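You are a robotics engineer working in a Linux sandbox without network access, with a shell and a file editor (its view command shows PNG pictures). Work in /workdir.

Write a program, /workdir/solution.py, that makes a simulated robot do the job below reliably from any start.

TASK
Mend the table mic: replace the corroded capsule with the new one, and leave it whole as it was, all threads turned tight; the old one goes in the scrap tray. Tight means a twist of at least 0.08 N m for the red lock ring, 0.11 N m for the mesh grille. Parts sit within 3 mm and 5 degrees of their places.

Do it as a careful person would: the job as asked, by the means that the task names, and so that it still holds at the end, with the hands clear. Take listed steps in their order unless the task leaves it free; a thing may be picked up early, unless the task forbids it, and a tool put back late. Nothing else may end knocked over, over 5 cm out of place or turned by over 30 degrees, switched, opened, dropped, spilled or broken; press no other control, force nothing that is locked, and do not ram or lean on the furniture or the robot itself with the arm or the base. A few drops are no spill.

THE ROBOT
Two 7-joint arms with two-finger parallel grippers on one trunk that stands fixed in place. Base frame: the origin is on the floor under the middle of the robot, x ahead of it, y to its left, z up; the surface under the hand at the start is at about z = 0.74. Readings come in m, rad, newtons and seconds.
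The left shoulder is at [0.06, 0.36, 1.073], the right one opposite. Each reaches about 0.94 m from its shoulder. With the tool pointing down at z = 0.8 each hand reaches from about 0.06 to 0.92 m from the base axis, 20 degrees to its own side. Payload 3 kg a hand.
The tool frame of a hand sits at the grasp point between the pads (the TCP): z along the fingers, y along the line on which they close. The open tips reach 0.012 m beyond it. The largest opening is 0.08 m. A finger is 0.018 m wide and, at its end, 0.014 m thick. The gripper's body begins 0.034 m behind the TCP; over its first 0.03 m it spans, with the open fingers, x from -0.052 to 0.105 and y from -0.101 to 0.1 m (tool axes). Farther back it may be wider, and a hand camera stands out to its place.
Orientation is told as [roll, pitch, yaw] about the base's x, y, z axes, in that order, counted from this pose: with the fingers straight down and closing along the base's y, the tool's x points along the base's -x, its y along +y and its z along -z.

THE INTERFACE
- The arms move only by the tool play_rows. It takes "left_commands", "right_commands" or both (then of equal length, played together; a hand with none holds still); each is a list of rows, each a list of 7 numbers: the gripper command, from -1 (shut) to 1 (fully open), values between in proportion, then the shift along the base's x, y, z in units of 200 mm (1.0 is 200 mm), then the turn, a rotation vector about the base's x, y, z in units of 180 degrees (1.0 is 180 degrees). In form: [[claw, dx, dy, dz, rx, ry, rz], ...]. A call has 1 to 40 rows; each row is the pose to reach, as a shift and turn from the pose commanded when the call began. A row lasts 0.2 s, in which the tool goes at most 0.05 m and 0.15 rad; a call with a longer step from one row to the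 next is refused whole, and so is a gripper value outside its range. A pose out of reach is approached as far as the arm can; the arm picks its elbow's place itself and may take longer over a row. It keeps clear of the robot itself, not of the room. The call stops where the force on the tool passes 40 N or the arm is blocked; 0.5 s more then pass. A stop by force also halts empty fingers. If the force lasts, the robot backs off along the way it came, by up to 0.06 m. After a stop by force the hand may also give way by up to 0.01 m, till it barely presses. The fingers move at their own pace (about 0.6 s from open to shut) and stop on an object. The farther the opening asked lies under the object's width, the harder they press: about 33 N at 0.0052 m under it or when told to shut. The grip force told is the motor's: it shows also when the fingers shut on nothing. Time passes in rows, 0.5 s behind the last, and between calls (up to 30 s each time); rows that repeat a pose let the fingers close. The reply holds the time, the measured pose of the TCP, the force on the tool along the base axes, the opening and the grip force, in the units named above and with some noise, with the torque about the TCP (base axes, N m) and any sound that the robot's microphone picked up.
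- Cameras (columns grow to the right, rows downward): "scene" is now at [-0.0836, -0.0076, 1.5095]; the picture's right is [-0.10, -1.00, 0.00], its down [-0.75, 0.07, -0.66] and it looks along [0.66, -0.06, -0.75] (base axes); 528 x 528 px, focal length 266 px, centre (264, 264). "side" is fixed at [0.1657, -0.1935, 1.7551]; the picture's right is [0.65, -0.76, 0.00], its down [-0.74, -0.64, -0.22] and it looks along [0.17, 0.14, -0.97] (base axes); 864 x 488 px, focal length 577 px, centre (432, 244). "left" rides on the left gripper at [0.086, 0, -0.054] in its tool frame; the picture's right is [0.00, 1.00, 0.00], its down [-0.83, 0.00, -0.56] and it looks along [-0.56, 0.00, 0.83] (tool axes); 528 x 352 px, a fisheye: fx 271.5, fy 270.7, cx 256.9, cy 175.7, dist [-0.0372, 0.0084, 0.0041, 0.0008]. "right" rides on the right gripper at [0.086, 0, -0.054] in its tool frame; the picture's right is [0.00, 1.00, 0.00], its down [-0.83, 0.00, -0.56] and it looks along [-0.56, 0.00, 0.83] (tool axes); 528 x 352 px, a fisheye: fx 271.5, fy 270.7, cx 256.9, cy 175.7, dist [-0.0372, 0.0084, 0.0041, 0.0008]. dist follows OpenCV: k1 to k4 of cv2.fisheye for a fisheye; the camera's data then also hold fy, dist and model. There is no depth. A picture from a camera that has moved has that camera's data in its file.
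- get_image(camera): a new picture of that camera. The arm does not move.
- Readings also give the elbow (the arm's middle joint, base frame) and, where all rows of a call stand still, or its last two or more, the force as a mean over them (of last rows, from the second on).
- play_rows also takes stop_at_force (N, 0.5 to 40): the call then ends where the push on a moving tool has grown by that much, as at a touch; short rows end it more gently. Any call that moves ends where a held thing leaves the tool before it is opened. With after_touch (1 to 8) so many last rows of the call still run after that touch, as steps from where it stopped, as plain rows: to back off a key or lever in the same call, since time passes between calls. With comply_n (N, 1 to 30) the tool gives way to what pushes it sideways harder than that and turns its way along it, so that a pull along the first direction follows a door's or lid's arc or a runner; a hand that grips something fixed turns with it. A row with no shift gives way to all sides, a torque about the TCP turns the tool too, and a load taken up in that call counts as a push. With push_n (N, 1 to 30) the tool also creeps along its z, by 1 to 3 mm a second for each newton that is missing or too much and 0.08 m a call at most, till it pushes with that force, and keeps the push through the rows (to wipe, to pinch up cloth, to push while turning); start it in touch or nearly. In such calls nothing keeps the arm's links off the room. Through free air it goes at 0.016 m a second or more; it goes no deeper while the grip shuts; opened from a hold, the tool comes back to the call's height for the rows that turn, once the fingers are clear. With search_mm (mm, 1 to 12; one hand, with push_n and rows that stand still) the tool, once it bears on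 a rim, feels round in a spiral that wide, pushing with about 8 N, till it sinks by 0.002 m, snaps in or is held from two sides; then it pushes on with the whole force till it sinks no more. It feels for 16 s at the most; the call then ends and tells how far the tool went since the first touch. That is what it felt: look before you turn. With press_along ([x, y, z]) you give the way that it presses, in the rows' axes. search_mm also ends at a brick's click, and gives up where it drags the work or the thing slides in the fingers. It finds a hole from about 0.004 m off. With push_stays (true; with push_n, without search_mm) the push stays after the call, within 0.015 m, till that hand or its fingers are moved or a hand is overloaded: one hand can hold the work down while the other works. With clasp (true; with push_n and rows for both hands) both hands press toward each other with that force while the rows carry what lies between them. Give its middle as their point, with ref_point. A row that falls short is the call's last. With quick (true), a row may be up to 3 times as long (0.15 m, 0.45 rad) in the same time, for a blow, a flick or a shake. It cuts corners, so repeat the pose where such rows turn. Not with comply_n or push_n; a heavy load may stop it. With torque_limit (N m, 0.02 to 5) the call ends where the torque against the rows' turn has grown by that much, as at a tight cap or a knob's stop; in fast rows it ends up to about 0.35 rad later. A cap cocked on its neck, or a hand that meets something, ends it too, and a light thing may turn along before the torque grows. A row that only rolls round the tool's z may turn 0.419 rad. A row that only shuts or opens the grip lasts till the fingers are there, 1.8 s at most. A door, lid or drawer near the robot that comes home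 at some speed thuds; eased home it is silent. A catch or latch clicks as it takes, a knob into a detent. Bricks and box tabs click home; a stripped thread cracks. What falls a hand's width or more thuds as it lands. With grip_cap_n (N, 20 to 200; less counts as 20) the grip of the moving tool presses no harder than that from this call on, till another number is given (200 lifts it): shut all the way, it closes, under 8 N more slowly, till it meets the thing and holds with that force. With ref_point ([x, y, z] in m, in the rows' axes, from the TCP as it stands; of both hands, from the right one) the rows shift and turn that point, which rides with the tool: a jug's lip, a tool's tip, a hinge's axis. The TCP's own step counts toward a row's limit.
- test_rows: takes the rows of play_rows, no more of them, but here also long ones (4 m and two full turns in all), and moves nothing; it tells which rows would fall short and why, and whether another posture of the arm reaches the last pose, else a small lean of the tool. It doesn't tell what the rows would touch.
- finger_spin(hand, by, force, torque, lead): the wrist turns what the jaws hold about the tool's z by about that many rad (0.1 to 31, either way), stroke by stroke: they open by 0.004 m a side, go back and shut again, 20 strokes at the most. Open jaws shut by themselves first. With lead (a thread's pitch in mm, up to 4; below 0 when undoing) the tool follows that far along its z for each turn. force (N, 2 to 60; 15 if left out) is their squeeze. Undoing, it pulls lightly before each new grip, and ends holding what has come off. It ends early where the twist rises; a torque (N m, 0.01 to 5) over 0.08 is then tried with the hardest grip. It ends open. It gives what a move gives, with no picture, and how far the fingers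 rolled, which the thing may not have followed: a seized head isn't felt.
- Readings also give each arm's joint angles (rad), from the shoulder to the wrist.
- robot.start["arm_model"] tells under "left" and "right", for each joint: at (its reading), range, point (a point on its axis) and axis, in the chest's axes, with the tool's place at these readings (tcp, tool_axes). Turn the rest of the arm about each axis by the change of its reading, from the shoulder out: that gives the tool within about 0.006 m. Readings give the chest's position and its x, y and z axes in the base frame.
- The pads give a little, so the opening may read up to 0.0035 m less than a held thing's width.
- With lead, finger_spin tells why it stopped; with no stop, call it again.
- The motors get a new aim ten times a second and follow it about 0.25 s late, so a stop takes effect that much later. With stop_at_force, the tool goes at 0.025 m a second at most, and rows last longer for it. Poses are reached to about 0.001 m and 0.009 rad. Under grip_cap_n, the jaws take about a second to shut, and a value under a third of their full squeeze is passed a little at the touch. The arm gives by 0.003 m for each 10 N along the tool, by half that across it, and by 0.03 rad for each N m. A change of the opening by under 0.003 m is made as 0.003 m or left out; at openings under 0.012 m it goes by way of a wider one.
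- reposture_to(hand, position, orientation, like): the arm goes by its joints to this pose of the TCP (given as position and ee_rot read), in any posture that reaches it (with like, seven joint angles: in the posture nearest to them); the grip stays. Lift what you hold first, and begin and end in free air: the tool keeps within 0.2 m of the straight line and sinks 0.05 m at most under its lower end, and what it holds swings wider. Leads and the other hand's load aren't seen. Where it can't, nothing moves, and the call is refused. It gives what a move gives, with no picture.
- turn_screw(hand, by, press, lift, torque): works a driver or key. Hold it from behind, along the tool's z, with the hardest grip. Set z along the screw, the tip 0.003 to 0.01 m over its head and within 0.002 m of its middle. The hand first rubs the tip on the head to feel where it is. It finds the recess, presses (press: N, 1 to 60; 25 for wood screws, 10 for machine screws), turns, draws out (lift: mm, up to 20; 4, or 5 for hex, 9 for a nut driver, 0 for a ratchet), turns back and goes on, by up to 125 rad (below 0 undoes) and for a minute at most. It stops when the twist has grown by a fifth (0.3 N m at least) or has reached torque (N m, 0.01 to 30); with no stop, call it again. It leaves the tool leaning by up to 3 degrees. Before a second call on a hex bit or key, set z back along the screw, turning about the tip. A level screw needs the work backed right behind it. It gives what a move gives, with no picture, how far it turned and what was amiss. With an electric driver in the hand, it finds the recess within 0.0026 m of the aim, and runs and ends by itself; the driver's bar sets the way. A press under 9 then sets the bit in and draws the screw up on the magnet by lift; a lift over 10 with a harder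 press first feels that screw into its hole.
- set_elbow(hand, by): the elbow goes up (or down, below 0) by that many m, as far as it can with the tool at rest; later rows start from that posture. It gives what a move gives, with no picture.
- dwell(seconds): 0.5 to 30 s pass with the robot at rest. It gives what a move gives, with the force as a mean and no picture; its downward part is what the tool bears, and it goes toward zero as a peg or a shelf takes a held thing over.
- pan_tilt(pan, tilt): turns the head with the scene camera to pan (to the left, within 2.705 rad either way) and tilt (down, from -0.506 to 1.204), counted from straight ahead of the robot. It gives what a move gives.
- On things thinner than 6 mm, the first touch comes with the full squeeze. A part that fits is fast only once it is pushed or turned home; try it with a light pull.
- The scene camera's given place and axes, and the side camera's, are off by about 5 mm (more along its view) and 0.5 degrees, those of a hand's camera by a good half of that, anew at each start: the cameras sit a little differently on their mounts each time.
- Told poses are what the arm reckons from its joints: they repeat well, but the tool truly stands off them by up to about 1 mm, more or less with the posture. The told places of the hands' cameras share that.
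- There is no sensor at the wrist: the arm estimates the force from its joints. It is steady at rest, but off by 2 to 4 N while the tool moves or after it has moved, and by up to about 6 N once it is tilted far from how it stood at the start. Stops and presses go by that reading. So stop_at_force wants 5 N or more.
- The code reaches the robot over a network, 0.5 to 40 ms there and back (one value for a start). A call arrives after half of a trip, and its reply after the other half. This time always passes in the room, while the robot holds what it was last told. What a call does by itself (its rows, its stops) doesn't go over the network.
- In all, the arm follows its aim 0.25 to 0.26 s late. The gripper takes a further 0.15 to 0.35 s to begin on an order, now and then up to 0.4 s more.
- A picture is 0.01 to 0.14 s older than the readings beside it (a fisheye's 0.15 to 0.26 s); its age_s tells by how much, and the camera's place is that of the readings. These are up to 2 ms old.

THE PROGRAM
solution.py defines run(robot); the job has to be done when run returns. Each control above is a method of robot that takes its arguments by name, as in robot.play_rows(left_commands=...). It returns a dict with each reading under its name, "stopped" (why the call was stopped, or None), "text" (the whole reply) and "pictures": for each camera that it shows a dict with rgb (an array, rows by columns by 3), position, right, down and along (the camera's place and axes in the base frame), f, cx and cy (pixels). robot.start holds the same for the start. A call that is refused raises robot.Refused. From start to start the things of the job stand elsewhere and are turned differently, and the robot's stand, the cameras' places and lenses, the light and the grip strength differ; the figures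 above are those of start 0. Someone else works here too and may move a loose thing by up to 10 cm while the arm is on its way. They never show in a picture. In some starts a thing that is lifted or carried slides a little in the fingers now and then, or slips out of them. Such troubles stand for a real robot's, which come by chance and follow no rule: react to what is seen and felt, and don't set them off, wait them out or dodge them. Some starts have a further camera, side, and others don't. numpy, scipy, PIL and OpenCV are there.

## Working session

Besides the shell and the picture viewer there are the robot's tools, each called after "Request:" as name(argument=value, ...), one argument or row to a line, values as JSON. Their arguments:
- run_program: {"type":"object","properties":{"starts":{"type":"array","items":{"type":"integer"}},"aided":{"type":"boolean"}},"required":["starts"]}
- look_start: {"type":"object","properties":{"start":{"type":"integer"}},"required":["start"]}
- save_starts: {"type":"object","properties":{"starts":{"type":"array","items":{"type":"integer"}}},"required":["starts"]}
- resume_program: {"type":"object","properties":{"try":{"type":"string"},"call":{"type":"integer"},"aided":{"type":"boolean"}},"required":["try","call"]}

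Start 0 reads:
t: 0.0
left_position: [0.4842, 0.02, 1.1352]
left_ee_rot: [0.002, 0.002, 0.0]
left_contact_force: [0.0, 0.0, 0.0]
left_wrist_torque: [0.0, 0.0, 0.0]
left_width: 0.08
left_gripper_force: 0.0
left_joint angles: [0.593, -0.052, 0.08, 1.962, 0.003, 1.232, 0.672]
left_elbow: [0.1111, 0.318, 1.393]
right_position: [0.434, -0.307, 1.0967]
right_ee_rot: [0.0, 0.003, -0.002]
right_contact_force: [0.0, 0.0, 0.0]
right_wrist_torque: [0.0, 0.0, 0.0]
right_width: 0.08
right_gripper_force: 0.0
right_joint angles: [0.047, -0.548, 0.084, 2.538, 0.049, 1.154, 0.099]
right_elbow: [-0.0348, -0.3578, 1.3859]
chest position: [0.0, -0.0001, 1.0729]
chest axes: [[1.0, -0.0004, 0.0], [0.0004, 1.0, 0.0], [0.0, 0.0, 1.0]]
head pan, tilt: [-0.096, 0.846]
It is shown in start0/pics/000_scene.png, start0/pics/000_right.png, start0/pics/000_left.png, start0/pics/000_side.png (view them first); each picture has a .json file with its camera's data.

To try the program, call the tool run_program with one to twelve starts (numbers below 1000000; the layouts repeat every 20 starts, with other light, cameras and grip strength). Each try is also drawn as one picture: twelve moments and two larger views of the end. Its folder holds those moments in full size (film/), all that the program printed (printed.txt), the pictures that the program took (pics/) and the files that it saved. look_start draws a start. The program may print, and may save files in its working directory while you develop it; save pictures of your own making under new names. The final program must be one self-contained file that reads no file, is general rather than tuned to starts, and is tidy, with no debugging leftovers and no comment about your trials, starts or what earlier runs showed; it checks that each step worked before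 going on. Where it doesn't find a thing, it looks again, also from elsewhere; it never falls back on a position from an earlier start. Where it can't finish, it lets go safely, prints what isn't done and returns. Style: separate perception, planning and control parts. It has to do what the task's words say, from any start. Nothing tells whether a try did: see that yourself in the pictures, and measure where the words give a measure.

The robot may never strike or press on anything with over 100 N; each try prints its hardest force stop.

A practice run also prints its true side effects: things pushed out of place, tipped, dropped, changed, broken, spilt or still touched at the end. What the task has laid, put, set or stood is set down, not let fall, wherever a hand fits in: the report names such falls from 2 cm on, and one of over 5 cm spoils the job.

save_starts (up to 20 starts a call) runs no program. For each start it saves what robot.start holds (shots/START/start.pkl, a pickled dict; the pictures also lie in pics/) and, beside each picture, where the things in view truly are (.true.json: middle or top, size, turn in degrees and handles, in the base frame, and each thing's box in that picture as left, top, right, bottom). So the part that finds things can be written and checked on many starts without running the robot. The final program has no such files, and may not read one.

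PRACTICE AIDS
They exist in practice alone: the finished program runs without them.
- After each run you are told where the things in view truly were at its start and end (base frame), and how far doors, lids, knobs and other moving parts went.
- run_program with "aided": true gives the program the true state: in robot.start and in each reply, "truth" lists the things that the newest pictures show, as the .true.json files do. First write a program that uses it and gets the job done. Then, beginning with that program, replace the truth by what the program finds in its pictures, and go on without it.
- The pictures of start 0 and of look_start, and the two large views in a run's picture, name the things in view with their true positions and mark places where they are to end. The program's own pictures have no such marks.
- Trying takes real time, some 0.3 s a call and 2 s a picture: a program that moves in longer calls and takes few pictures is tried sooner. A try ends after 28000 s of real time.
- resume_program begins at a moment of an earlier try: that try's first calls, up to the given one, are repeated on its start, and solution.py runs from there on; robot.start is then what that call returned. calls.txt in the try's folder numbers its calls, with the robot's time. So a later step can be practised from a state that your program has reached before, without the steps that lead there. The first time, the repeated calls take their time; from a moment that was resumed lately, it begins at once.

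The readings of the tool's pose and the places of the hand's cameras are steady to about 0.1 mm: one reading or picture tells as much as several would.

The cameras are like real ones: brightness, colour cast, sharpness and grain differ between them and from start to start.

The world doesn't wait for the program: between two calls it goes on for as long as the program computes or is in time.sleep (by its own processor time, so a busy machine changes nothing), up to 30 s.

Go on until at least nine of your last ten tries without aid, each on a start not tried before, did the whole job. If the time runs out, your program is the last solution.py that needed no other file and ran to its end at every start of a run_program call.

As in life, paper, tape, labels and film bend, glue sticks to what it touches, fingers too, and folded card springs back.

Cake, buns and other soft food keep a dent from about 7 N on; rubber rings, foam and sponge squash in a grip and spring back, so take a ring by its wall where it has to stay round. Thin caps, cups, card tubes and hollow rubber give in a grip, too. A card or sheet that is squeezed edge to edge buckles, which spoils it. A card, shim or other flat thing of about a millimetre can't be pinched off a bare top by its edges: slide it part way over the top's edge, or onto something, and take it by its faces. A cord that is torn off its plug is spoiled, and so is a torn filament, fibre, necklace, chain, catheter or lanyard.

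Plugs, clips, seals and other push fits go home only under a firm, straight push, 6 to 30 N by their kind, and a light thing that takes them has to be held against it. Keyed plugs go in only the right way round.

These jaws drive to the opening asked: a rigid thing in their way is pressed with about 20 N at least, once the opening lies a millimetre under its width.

```bash
cd /workdir; ls -laR . | head -50; cat start0/pics/*.json; nproc; free -g; python3 -V; python3 -c "import cv2, scipy, numpy; print(cv2.__version__, scipy.__version__, numpy.__version__)"
```

```text
.:
total 16
drwxr-xr-x  4 agent agent 4096 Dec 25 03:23 .
drwxr-xr-x 22 root  root  4096 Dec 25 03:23 ..
drwxr-xr-x  2 agent agent 4096 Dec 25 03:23 pics
drwxr-xr-x  3 agent agent 4096 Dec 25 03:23 start0

./pics:
total 8
drwxr-xr-x 2 agent agent 4096 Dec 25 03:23 .
drwxr-xr-x 4 agent agent 4096 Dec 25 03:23 ..

./start0:
total 12
drwxr-xr-x 3 agent agent 4096 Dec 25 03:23 .
drwxr-xr-x 4 agent agent 4096 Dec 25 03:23 ..
drwxr-xr-x 2 agent agent 4096 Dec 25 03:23 pics

./start0/pics:
total 1548
drwxr-xr-x 2 agent agent   4096 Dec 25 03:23 .
drwxr-xr-x 3 agent agent   4096 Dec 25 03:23 ..
-rw-r--r-- 1 agent agent    269 Jan  1  1970 000_left.json
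-rw-r--r-- 1 agent agent 268902 Jan  1  1970 000_left.png
-rw-r--r-- 1 agent agent    270 Jan  1  1970 000_right.json
-rw-r--r-- 1 agent agent 228762 Jan  1  1970 000_right.png
-rw-r--r-- 1 agent agent    199 Jan  1  1970 000_scene.json
-rw-r--r-- 1 agent agent 394016 Jan  1  1970 000_scene.png
-rw-r--r-- 1 agent agent    197 Jan  1  1970 000_side.json
-rw-r--r-- 1 agent agent 661598 Jan  1  1970 000_side.png
{"position": [0.397, 0.0193, 1.1899], "right": [0.0004, 1.0, 0.001], "down": [0.8282, -0.0008, 0.5604], "along": [0.5604, 0.0006, -0.8282], "f": 271.5, "cx": 256.9, "cy": 175.7, "fy": 270.7, "dist": [-0.0372, 0.0084, 0.0041, 0.0008], "model": "fisheye", "age_s": 0.239}{"position": [0.3477, -0.306, 1.151], "right": [0.0012, 1.0, 0.0001], "down": [0.8302, -0.001, 0.5575], "along": [0.5575, -0.0005, -0.8302], "f": 271.5, "cx": 256.9, "cy": 175.7, "fy": 270.7, "dist": [-0.0372, 0.0084, 0.0041, 0.0008], "model": "fisheye", "age_s": 0.223}{"position": [-0.0836, -0.0076, 1.5095], "right": [-0.096, -0.9954, 0.0], "down": [-0.7458, 0.072, -0.6623], "along": [0.6592, -0.0636, -0.7493], "f": 266.4, "cx": 264.0, "cy": 264.0, "age_s": 0.031}{"position": [0.1657, -0.1935, 1.7551], "right": [0.6527, -0.7576, 0.0], "down": [-0.7387, -0.6365, -0.222], "along": [0.1682, 0.1449, -0.975], "f": 576.7, "cx": 432.0, "cy": 244.0, "age_s": 0.053}2
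               total        used        free      shared  buff/cache   available
Mem:               3           0           3           0           0           3
Swap:              0           0           0
Python 3.13.15
4.12.0 1.16.1 2.3.5
```

View /workdir/start0/pics/000_scene.png

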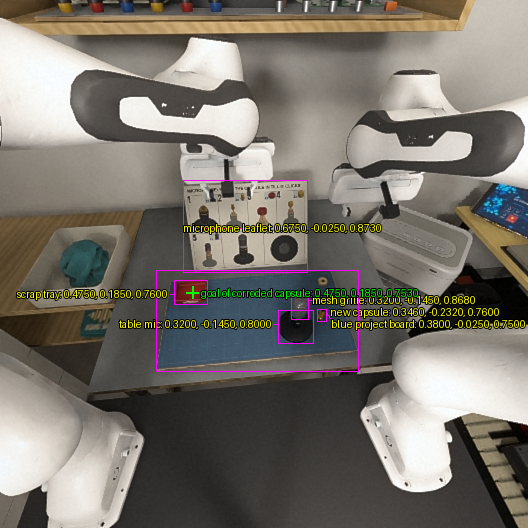

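View /workdir/start0/pics/000_right.png

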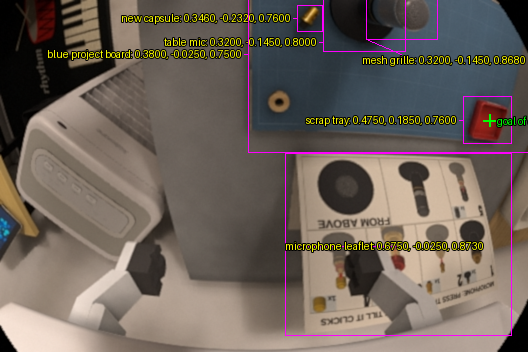

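View /workdir/start0/pics/000_left.png

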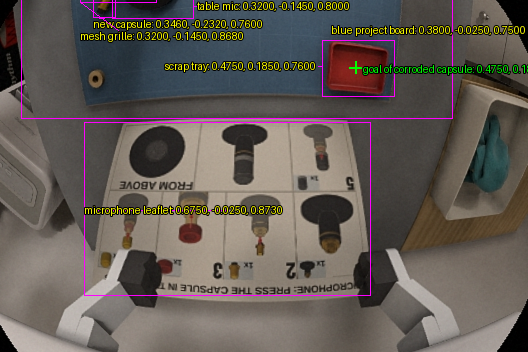

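View /workdir/start0/pics/000_side.png

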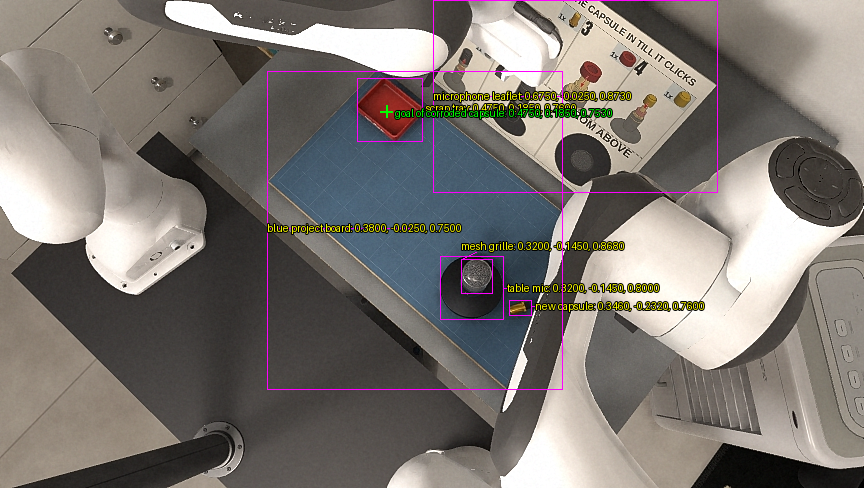

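Request:
save_starts(
  starts=[0,1,2,3,4,5,6,7,8,9,10,11,12,13,14,15,16,17,18,19],
)

```text
shots/0: start.pkl, pics/000_scene.true.json, pics/000_right.true.json, pics/000_left.true.json, pics/000_side.true.json
shots/1: start.pkl, pics/000_scene.true.json, pics/000_right.true.json, pics/000_left.true.json, pics/000_side.true.json
shots/2: start.pkl, pics/000_scene.true.json, pics/000_right.true.json, pics/000_left.true.json, pics/000_side.true.json
shots/3: start.pkl, pics/000_scene.true.json, pics/000_right.true.json, pics/000_left.true.json, pics/000_side.true.json
shots/4: start.pkl, pics/000_scene.true.json, pics/000_right.true.json, pics/000_left.true.json, pics/000_side.true.json
shots/5: start.pkl, pics/000_scene.true.json, pics/000_right.true.json, pics/000_left.true.json, pics/000_side.true.json
shots/6: start.pkl, pics/000_scene.true.json, pics/000_right.true.json, pics/000_left.true.json, pics/000_side.true.json
shots/7: start.pkl, pics/000_scene.true.json, pics/000_right.true.json, pics/000_left.true.json, pics/000_side.true.json
shots/8: start.pkl, pics/000_scene.true.json, pics/000_right.true.json, pics/000_left.true.json, pics/000_side.true.json
shots/9: start.pkl, pics/000_scene.true.json, pics/000_right.true.json, pics/000_left.true.json, pics/000_side.true.json
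shots/10: start.pkl, pics/000_scene.true.json, pics/000_right.true.json, pics/000_left.true.json, pics/000_side.true.json
shots/11: start.pkl, pics/000_scene.true.json, pics/000_right.true.json, pics/000_left.true.json, pics/000_side.true.json
shots/12: start.pkl, pics/000_scene.true.json, pics/000_right.true.json, pics/000_left.true.json, pics/000_side.true.json
shots/13: start.pkl, pics/000_scene.true.json, pics/000_right.true.json, pics/000_left.true.json, pics/000_side.true.json
shots/14: start.pkl, pics/000_scene.true.json, pics/000_right.true.json, pics/000_left.true.json, pics/000_side.true.json
shots/15: start.pkl, pics/000_scene.true.json, pics/000_right.true.json, pics/000_left.true.json, pics/000_side.true.json
shots/16: start.pkl, pics/000_scene.true.json, pics/000_right.true.json, pics/000_left.true.json, pics/000_side.true.json
shots/17: start.pkl, pics/000_scene.true.json, pics/000_right.true.json, pics/000_left.true.json, pics/000_side.true.json
shots/18: start.pkl, pics/000_scene.true.json, pics/000_right.true.json, pics/000_left.true.json, pics/000_side.true.json
shots/19: start.pkl, pics/000_scene.true.json, pics/000_right.true.json, pics/000_left.true.json, pics/000_side.true.json
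```

```bash
cd /workdir; ls -R shots/0; for c in scene side right left; do echo == $c; cat shots/0/pics/000_$c.true.json; echo; done; python3 -c "
import pickle
d=pickle.load(open('shots/0/start.pkl','rb'))
for k,v in d.items():
    if k=='pictures':
        for c,p in v.items(): print(c,{a:(b if a!='rgb' else b.shape) for a,b in p.items()})
    else: print(k,repr(v))
"
```

```text
shots/0:
pics
start.pkl

shots/0/pics:
000_left.json
000_left.png
000_left.true.json
000_right.json
000_right.png
000_right.true.json
000_scene.json
000_scene.png
000_scene.true.json
000_side.json
000_side.png
000_side.true.json
== scene
{"time_s": 0.0, "things": [{"name": "new capsule", "centre": [0.346, -0.232, 0.76], "size": [0.023, 0.023, 0.036], "yaw": 147.0, "tilt": 98, "foot_top_z": [0.746, 0.773], "box": [317, 309, 326, 321]}, {"name": "mesh grille", "centre": [0.32, -0.145, 0.868], "size": [0.044, 0.044, 0.068], "yaw": -90.0, "tilt": 0, "foot_top_z": [0.834, 0.902], "box": [291, 294, 308, 319]}, {"name": "scrap tray", "top": [0.475, 0.185, 0.753], "size": [0.088, 0.068], "yaw": -90.0}, {"name": "microphone leaflet", "centre": [0.675, -0.025, 0.873], "size": [0.42, 0.193, 0.265], "yaw": -90.0, "tilt": 0, "foot_top_z": [0.74, 1.005], "box": [183, 180, 307, 272]}, {"name": "table mic", "centre": [0.32, -0.145, 0.8], "size": [0.11, 0.11, 0.103], "yaw": -90.0, "tilt": 0, "foot_top_z": [0.749, 0.852], "box": [278, 310, 313, 343]}, {"name": "blue project board", "centre": [0.38, -0.025, 0.75], "size": [0.58, 0.31, 0.02], "yaw": -90.0, "tilt": 0, "foot_top_z": [0.74, 0.759], "box": [156, 270, 358, 371]}, {"name": "scrap tray", "centre": [0.475, 0.185, 0.76], "size": [0.1, 0.08, 0.022], "yaw": -90.0, "tilt": 0, "foot_top_z": [0.749, 0.771], "box": [174, 280, 207, 304]}]}
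== side
{"time_s": 0.0, "things": [{"name": "new capsule", "centre": [0.346, -0.232, 0.76], "size": [0.023, 0.023, 0.036], "yaw": 147.0, "tilt": 98, "foot_top_z": [0.746, 0.773], "box": [509, 300, 531, 315]}, {"name": "mesh grille", "centre": [0.32, -0.145, 0.868], "size": [0.044, 0.044, 0.068], "yaw": -90.0, "tilt": 0, "foot_top_z": [0.834, 0.902], "box": [461, 259, 492, 293]}, {"name": "scrap tray", "top": [0.475, 0.185, 0.753], "size": [0.088, 0.068], "yaw": -90.0}, {"name": "microphone leaflet", "centre": [0.675, -0.025, 0.873], "size": [0.42, 0.193, 0.265], "yaw": -90.0, "tilt": 0, "foot_top_z": [0.74, 1.005], "box": [433, 0, 717, 192]}, {"name": "table mic", "centre": [0.32, -0.145, 0.8], "size": [0.11, 0.11, 0.103], "yaw": -90.0, "tilt": 0, "foot_top_z": [0.749, 0.852], "box": [440, 256, 503, 319]}, {"name": "blue project board", "centre": [0.38, -0.025, 0.75], "size": [0.58, 0.31, 0.02], "yaw": -90.0, "tilt": 0, "foot_top_z": [0.74, 0.759], "box": [267, 71, 562, 389]}, {"name": "scrap tray", "centre": [0.475, 0.185, 0.76], "size": [0.1, 0.08, 0.022], "yaw": -90.0, "tilt": 0, "foot_top_z": [0.749, 0.771], "box": [357, 78, 422, 141]}]}
== right
{"time_s": 0.0, "things": [{"name": "new capsule", "centre": [0.346, -0.232, 0.76], "size": [0.023, 0.023, 0.036], "yaw": 147.0, "tilt": 98, "foot_top_z": [0.746, 0.773], "box": [297, 5, 322, 31]}, {"name": "mesh grille", "centre": [0.32, -0.145, 0.868], "size": [0.044, 0.044, 0.068], "yaw": -90.0, "tilt": 0, "foot_top_z": [0.834, 0.902], "box": [366, -19, 437, 39]}, {"name": "scrap tray", "top": [0.475, 0.185, 0.753], "size": [0.088, 0.068], "yaw": -90.0}, {"name": "microphone leaflet", "centre": [0.675, -0.025, 0.873], "size": [0.42, 0.193, 0.265], "yaw": -90.0, "tilt": 0, "foot_top_z": [0.74, 1.005], "box": [285, 153, 511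, 335]}, {"name": "table mic", "centre": [0.32, -0.145, 0.8], "size": [0.11, 0.11, 0.103], "yaw": -90.0, "tilt": 0, "foot_top_z": [0.749, 0.852], "box": [323, -32, 405, 51]}, {"name": "blue project board", "centre": [0.38, -0.025, 0.75], "size": [0.58, 0.31, 0.02], "yaw": -90.0, "tilt": 0, "foot_top_z": [0.74, 0.759], "box": [248, -58, 554, 152]}, {"name": "scrap tray", "centre": [0.475, 0.185, 0.76], "size": [0.1, 0.08, 0.022], "yaw": -90.0, "tilt": 0, "foot_top_z": [0.749, 0.771], "box": [463, 96, 511, 143]}]}
== left
{"time_s": 0.0, "things": [{"name": "new capsule", "centre": [0.346, -0.232, 0.76], "size": [0.023, 0.023, 0.036], "yaw": 147.0, "tilt": 98, "foot_top_z": [0.746, 0.773], "box": [93, -10, 115, 17]}, {"name": "mesh grille", "centre": [0.32, -0.145, 0.868], "size": [0.044, 0.044, 0.068], "yaw": -90.0, "tilt": 0, "foot_top_z": [0.834, 0.902], "box": [80, -60, 156, 2]}, {"name": "scrap tray", "top": [0.475, 0.185, 0.753], "size": [0.088, 0.068], "yaw": -90.0}, {"name": "microphone leaflet", "centre": [0.675, -0.025, 0.873], "size": [0.42, 0.193, 0.265], "yaw": -90.0, "tilt": 0, "foot_top_z": [0.74, 1.005], "box": [84, 122, 370, 295]}, {"name": "table mic", "centre": [0.32, -0.145, 0.8], "size": [0.11, 0.11, 0.103], "yaw": -90.0, "tilt": 0, "foot_top_z": [0.749, 0.852], "box": [112, -59, 193, 18]}, {"name": "blue project board", "centre": [0.38, -0.025, 0.75], "size": [0.58, 0.31, 0.02], "yaw": -90.0, "tilt": 0, "foot_top_z": [0.74, 0.759], "box": [21, -60, 452, 118]}, {"name": "scrap tray", "centre": [0.475, 0.185, 0.76], "size": [0.1, 0.08, 0.022], "yaw": -90.0, "tilt": 0, "foot_top_z": [0.749, 0.771], "box": [322, 40, 394, 96]}]}
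stopped None
text 't: 0.0\nleft_position: [0.4842, 0.02, 1.1352]\nleft_ee_rot: [0.002, 0.002, 0.0]\nleft_contact_force: [0.0, 0.0, 0.0]\nleft_wrist_torque: [0.0, 0.0, 0.0]\nleft_width: 0.08\nleft_gripper_force: 0.0\nleft_joint angles: [0.593, -0.052, 0.08, 1.962, 0.003, 1.232, 0.672]\nleft_elbow: [0.1111, 0.318, 1.393]\nright_position: [0.434, -0.307, 1.0967]\nright_ee_rot: [0.0, 0.003, -0.002]\nright_contact_force: [0.0, 0.0, 0.0]\nright_wrist_torque: [0.0, 0.0, 0.0]\nright_width: 0.08\nright_gripper_force: 0.0\nright_joint angles: [0.047, -0.548, 0.084, 2.538, 0.049, 1.154, 0.099]\nright_elbow: [-0.0348, -0.3578, 1.3859]\nchest position: [0.0, -0.0001, 1.0729]\nchest axes: [[1.0, -0.0004, 0.0], [0.0004, 1.0, 0.0], [0.0, 0.0, 1.0]]\nhead pan, tilt: [-0.096, 0.846]'
t 0.0
left_position [0.4842, 0.02, 1.1352]
left_ee_rot [0.002, 0.002, 0.0]
left_contact_force [0.0, 0.0, 0.0]
left_wrist_torque [0.0, 0.0, 0.0]
left_width 0.08
left_gripper_force 0.0
left_joint angles [0.593, -0.052, 0.08, 1.962, 0.003, 1.232, 0.672]
left_elbow [0.1111, 0.318, 1.393]
right_position [0.434, -0.307, 1.0967]
right_ee_rot [0.0, 0.003, -0.002]
right_contact_force [0.0, 0.0, 0.0]
right_wrist_torque [0.0, 0.0, 0.0]
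right_width 0.08
right_gripper_force 0.0
right_joint angles [0.047, -0.548, 0.084, 2.538, 0.049, 1.154, 0.099]
right_elbow [-0.0348, -0.3578, 1.3859]
chest position [0.0, -0.0001, 1.0729]
chest axes [[1.0, -0.0004, 0.0], [0.0004, 1.0, 0.0], [0.0, 0.0, 1.0]]
head pan, tilt [-0.096, 0.846]
scene {'position': array([-0.0836, -0.0076,  1.5095]), 'right': array([-0.096 , -0.9954,  0.    ]), 'down': array([-0.7458,  0.072 , -0.6623]), 'along': array([ 0.6592, -0.0636, -0.7493]), 'f': 266.4, 'cx': 264.0, 'cy': 264.0, 'age_s': 0.031, 'rgb': (528, 528, 3)}
right {'position': array([ 0.3477, -0.306 ,  1.151 ]), 'right': array([1.2e-03, 1.0e+00, 1.0e-04]), 'down': array([ 0.8302, -0.001 ,  0.5575]), 'along': array([ 5.575e-01, -5.000e-04, -8.302e-01]), 'f': 271.5, 'cx': 256.9, 'cy': 175.7, 'fy': 270.7, 'dist': array([-0.0372,  0.0084,  0.0041,  0.0008]), 'model': 'fisheye', 'age_s': 0.223, 'rgb': (352, 528, 3)}
left {'position': array([0.397 , 0.0193, 1.1899]), 'right': array([4.e-04, 1.e+00, 1.e-03]), 'down': array([ 8.282e-01, -8.000e-04,  5.604e-01]), 'along': array([ 5.604e-01,  6.000e-04, -8.282e-01]), 'f': 271.5, 'cx': 256.9, 'cy': 175.7, 'fy': 270.7, 'dist': array([-0.0372,  0.0084,  0.0041,  0.0008]), 'model': 'fisheye', 'age_s': 0.239, 'rgb': (352, 528, 3)}
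side {'position': array([ 0.1657, -0.1935,  1.7551]), 'right': array([ 0.6527, -0.7576,  0.    ]), 'down': array([-0.7387, -0.6365, -0.222 ]), 'along': array([ 0.1682,  0.1449, -0.975 ]), 'f': 576.7, 'cx': 432.0, 'cy': 244.0, 'age_s': 0.053, 'rgb': (488, 864, 3)}
arm_model {'left': {'at': [0.59271, -0.05149, 0.08098, 1.96262, 0.00436, 1.23238, 0.67195], 'range': [[-2.86234, 2.86234], [-1.72788, 1.72788], [-2.86234, 2.86234], [0.10472, 3.03687], [-2.86234, 2.86234], [-0.57596, 3.12414], [-3.64774, 2.07694]], 'point': [[0.06, 0.36, 0.0], [0.06, 0.36, 0.0], [0.0465, 0.3691, 0.3156], [0.1109, 0.3177, 0.3198], [0.4154, 0.0748, 0.2694], [0.4154, 0.0748, 0.2694], [0.4841, 0.0202, 0.1622]], 'axis': [[0.0, 0.0, -1.0], [0.5587, 0.8294, 0.0], [0.0427, -0.0288, -0.9987], [0.6239, 0.7815, 0.0042], [-0.7375, 0.587, 0.3338], [0.6228, 0.7824, 0.0001], [0.0014, -0.0013, 1.0]], 'slides': [False, False, False, False, False, False, False], 'tcp': [0.484, 0.0203, 0.0622], 'tool_axes': [[-1.0, 0.0004, 0.0014], [0.0004, 1.0, 0.0013], [-0.0014, 0.0013, -1.0]]}, 'right': {'at': [0.04695, -0.54716, 0.08343, 2.53753, 0.04869, 1.15436, 0.09948], 'range': [[-2.86234, 2.86234], [-1.72788, 1.72788], [-2.86234, 2.86234], [0.10472, 3.03687], [-2.86234, 2.86234], [-0.57596, 3.12414], [-3.64774, 2.07694]], 'point': [[0.06, -0.36, 0.0], [0.06, -0.36, 0.0], [-0.1042, -0.3677, 0.2699], [-0.0344, -0.3575, 0.3126], [0.3475, -0.3158, 0.231], [0.3475, -0.3158, 0.231], [0.4346, -0.3071, 0.1237]], 'axis': [[0.0, 0.0, 1.0], [-0.0469, 0.9989, 0.0], [-0.5197, -0.0244, 0.854], [-0.1178, 0.9921, -0.0433], [0.9084, 0.09, -0.4084], [-0.0981, 0.9952, 0.0011], [-0.0043, 0.0007, -1.0]], 'slides': [False, False, False, False, False, False, False], 'tcp': [0.4342, -0.307, 0.0237], 'tool_axes': [[-1.0, 0.0012, 0.0043], [0.0012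, 1.0, 0.0007], [-0.0043, 0.0007, -1.0]]}}
```

```bash
cd /workdir; python3 -c "
import json,glob,pickle
for s in range(20):
    d=pickle.load(open(f'shots/{s}/start.pkl','rb'))
    print('==',s,list(d['pictures']),d['left_position'],d['right_position'],d['head pan, tilt'],d['chest position'])
    seen={}
    for f in glob.glob(f'shots/{s}/pics/*.true.json'):
        for t in json.load(open(f))['things']:
            seen[t['name']+('T' if 'top' in t else '')]=t
    for k in sorted(seen):
        t=seen[k]; print('  ',k,t.get('centre',t.get('top')),t['size'],t['yaw'],t.get('tilt'),t.get('foot_top_z'))
"
python3 -c "
import cv2,numpy as np
ims=[cv2.imread(f'/workdir/shots/{s}/pics/000_scene.png') for s in range(20)]
for k in range(2):
    sub=ims[k*10:k*10+10]+[np.zeros_like(ims[0])]*2
    cv2.imwrite(f'/workdir/pics/scenes{k}.png',np.vstack([np.hstack(sub[i*4:i*4+4]) for i in range(3)]))
"
```

```text
== 0 ['scene', 'right', 'left', 'side'] [0.4842, 0.02, 1.1352] [0.434, -0.307, 1.0967] [-0.096, 0.846] [0.0, -0.0001, 1.0729]
   blue project board [0.38, -0.025, 0.75] [0.58, 0.31, 0.02] -90.0 0 [0.74, 0.759]
   mesh grille [0.32, -0.145, 0.868] [0.044, 0.044, 0.068] -90.0 0 [0.834, 0.902]
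   microphone leaflet [0.675, -0.025, 0.873] [0.42, 0.193, 0.265] -90.0 0 [0.74, 1.005]
   new capsule [0.346, -0.232, 0.76] [0.023, 0.023, 0.036] 147.0 98 [0.746, 0.773]
   scrap tray [0.475, 0.185, 0.76] [0.1, 0.08, 0.022] -90.0 0 [0.749, 0.771]
   scrap trayT [0.475, 0.185, 0.753] [0.088, 0.068] -90.0 None None
   table mic [0.32, -0.145, 0.8] [0.11, 0.11, 0.103] -90.0 0 [0.749, 0.852]
== 1 ['scene', 'right', 'left', 'side'] [0.6338, 0.2536, 1.1351] [0.4891, -0.1877, 1.1386] [-0.005, 1.079] [-0.0002, 0.0001, 1.0731]
   mesh grille [0.42, -0.045, 0.868] [0.044, 0.044, 0.068] -90.0 0 [0.834, 0.902]
   microphone leaflet [0.775, 0.075, 0.873] [0.42, 0.193, 0.265] -90.0 0 [0.74, 1.005]
   new capsule [0.601, -0.247, 0.751] [0.023, 0.023, 0.036] -68.0 98 [0.735, 0.766]
   scrap tray [0.575, 0.285, 0.76] [0.1, 0.08, 0.022] -90.0 0 [0.749, 0.771]
   scrap trayT [0.575, 0.285, 0.753] [0.088, 0.068] -90.0 None None
   table mic [0.42, -0.045, 0.8] [0.11, 0.11, 0.103] -90.0 0 [0.749, 0.852]
== 2 ['scene', 'right', 'left', 'side'] [0.4078, 0.0421, 1.0557] [0.4734, -0.4313, 1.1441] [-0.131, 0.934] [-0.0001, 0.0, 1.0729]
   blue project board [0.38, -0.025, 0.75] [0.58, 0.31, 0.02] -90.0 0 [0.74, 0.759]
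   mesh grille [0.32, -0.145, 0.868] [0.044, 0.044, 0.068] -90.0 0 [0.834, 0.902]
   microphone leaflet [0.675, -0.025, 0.873] [0.42, 0.193, 0.265] -90.0 0 [0.74, 1.005]
   new capsule [0.414, -0.297, 0.76] [0.023, 0.023, 0.036] 146.0 98 [0.746, 0.773]
   scrap tray [0.475, 0.185, 0.76] [0.1, 0.08, 0.022] -90.0 0 [0.749, 0.771]
   scrap trayT [0.475, 0.185, 0.753] [0.088, 0.068] -90.0 None None
   table mic [0.32, -0.145, 0.8] [0.11, 0.11, 0.103] -90.0 0 [0.749, 0.852]
== 3 ['scene', 'right', 'left', 'side'] [0.587, 0.3525, 1.0602] [0.5842, -0.1265, 1.1282] [0.22, 0.925] [-0.0, 0.0, 1.0729]
   blue project board [0.38, 0.125, 0.75] [0.58, 0.31, 0.02] -90.0 0 [0.74, 0.759]
   mesh grille [0.32, 0.005, 0.868] [0.044, 0.044, 0.068] -90.0 0 [0.834, 0.902]
   microphone leaflet [0.675, 0.125, 0.873] [0.42, 0.193, 0.265] -90.0 0 [0.74, 1.005]
   new capsule [0.433, -0.1, 0.76] [0.023, 0.023, 0.036] -59.0 98 [0.746, 0.773]
   scrap tray [0.475, 0.335, 0.76] [0.1, 0.08, 0.022] -90.0 0 [0.749, 0.771]
   scrap trayT [0.475, 0.335, 0.753] [0.088, 0.068] -90.0 None None
== 4 ['scene', 'right', 'left', 'side'] [0.5076, 0.1459, 1.0699] [0.4756, -0.3479, 1.0677] [0.093, 0.878] [-0.0001, -0.0, 1.0729]
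   blue project board [0.53, -0.025, 0.75] [0.58, 0.31, 0.02] -90.0 0 [0.74, 0.759]
   mesh grille [0.47, -0.145, 0.868] [0.044, 0.044, 0.068] -90.0 0 [0.834, 0.902]
   microphone leaflet [0.825, -0.025, 0.873] [0.42, 0.193, 0.265] -90.0 0 [0.74, 1.005]
   new capsule [0.605, -0.251, 0.76] [0.023, 0.023, 0.036] -135.0 98 [0.746, 0.773]
   scrap tray [0.625, 0.185, 0.76] [0.1, 0.08, 0.022] -90.0 0 [0.749, 0.771]
   scrap trayT [0.625, 0.185, 0.753] [0.088, 0.068] -90.0 None None
   table mic [0.47, -0.145, 0.8] [0.11, 0.11, 0.103] -90.0 0 [0.749, 0.852]
== 5 ['scene', 'right', 'left', 'side'] [0.5557, 0.1253, 1.0877] [0.5804, -0.3873, 1.0467] [-0.127, 0.934] [0.0001, -0.0001, 1.0731]
   blue project board [0.48, -0.025, 0.75] [0.58, 0.31, 0.02] -90.0 0 [0.74, 0.759]Traceback (most recent call last):
  File "<string>", line 11, in <module>
    t=seen[k]; print('  ',k,t.get('centre',t.get('top')),t['size'],t['yaw'],t.get('tilt'),t.get('foot_top_z'))
                                                         ~^^^^^^^^
KeyError: 'size'
```

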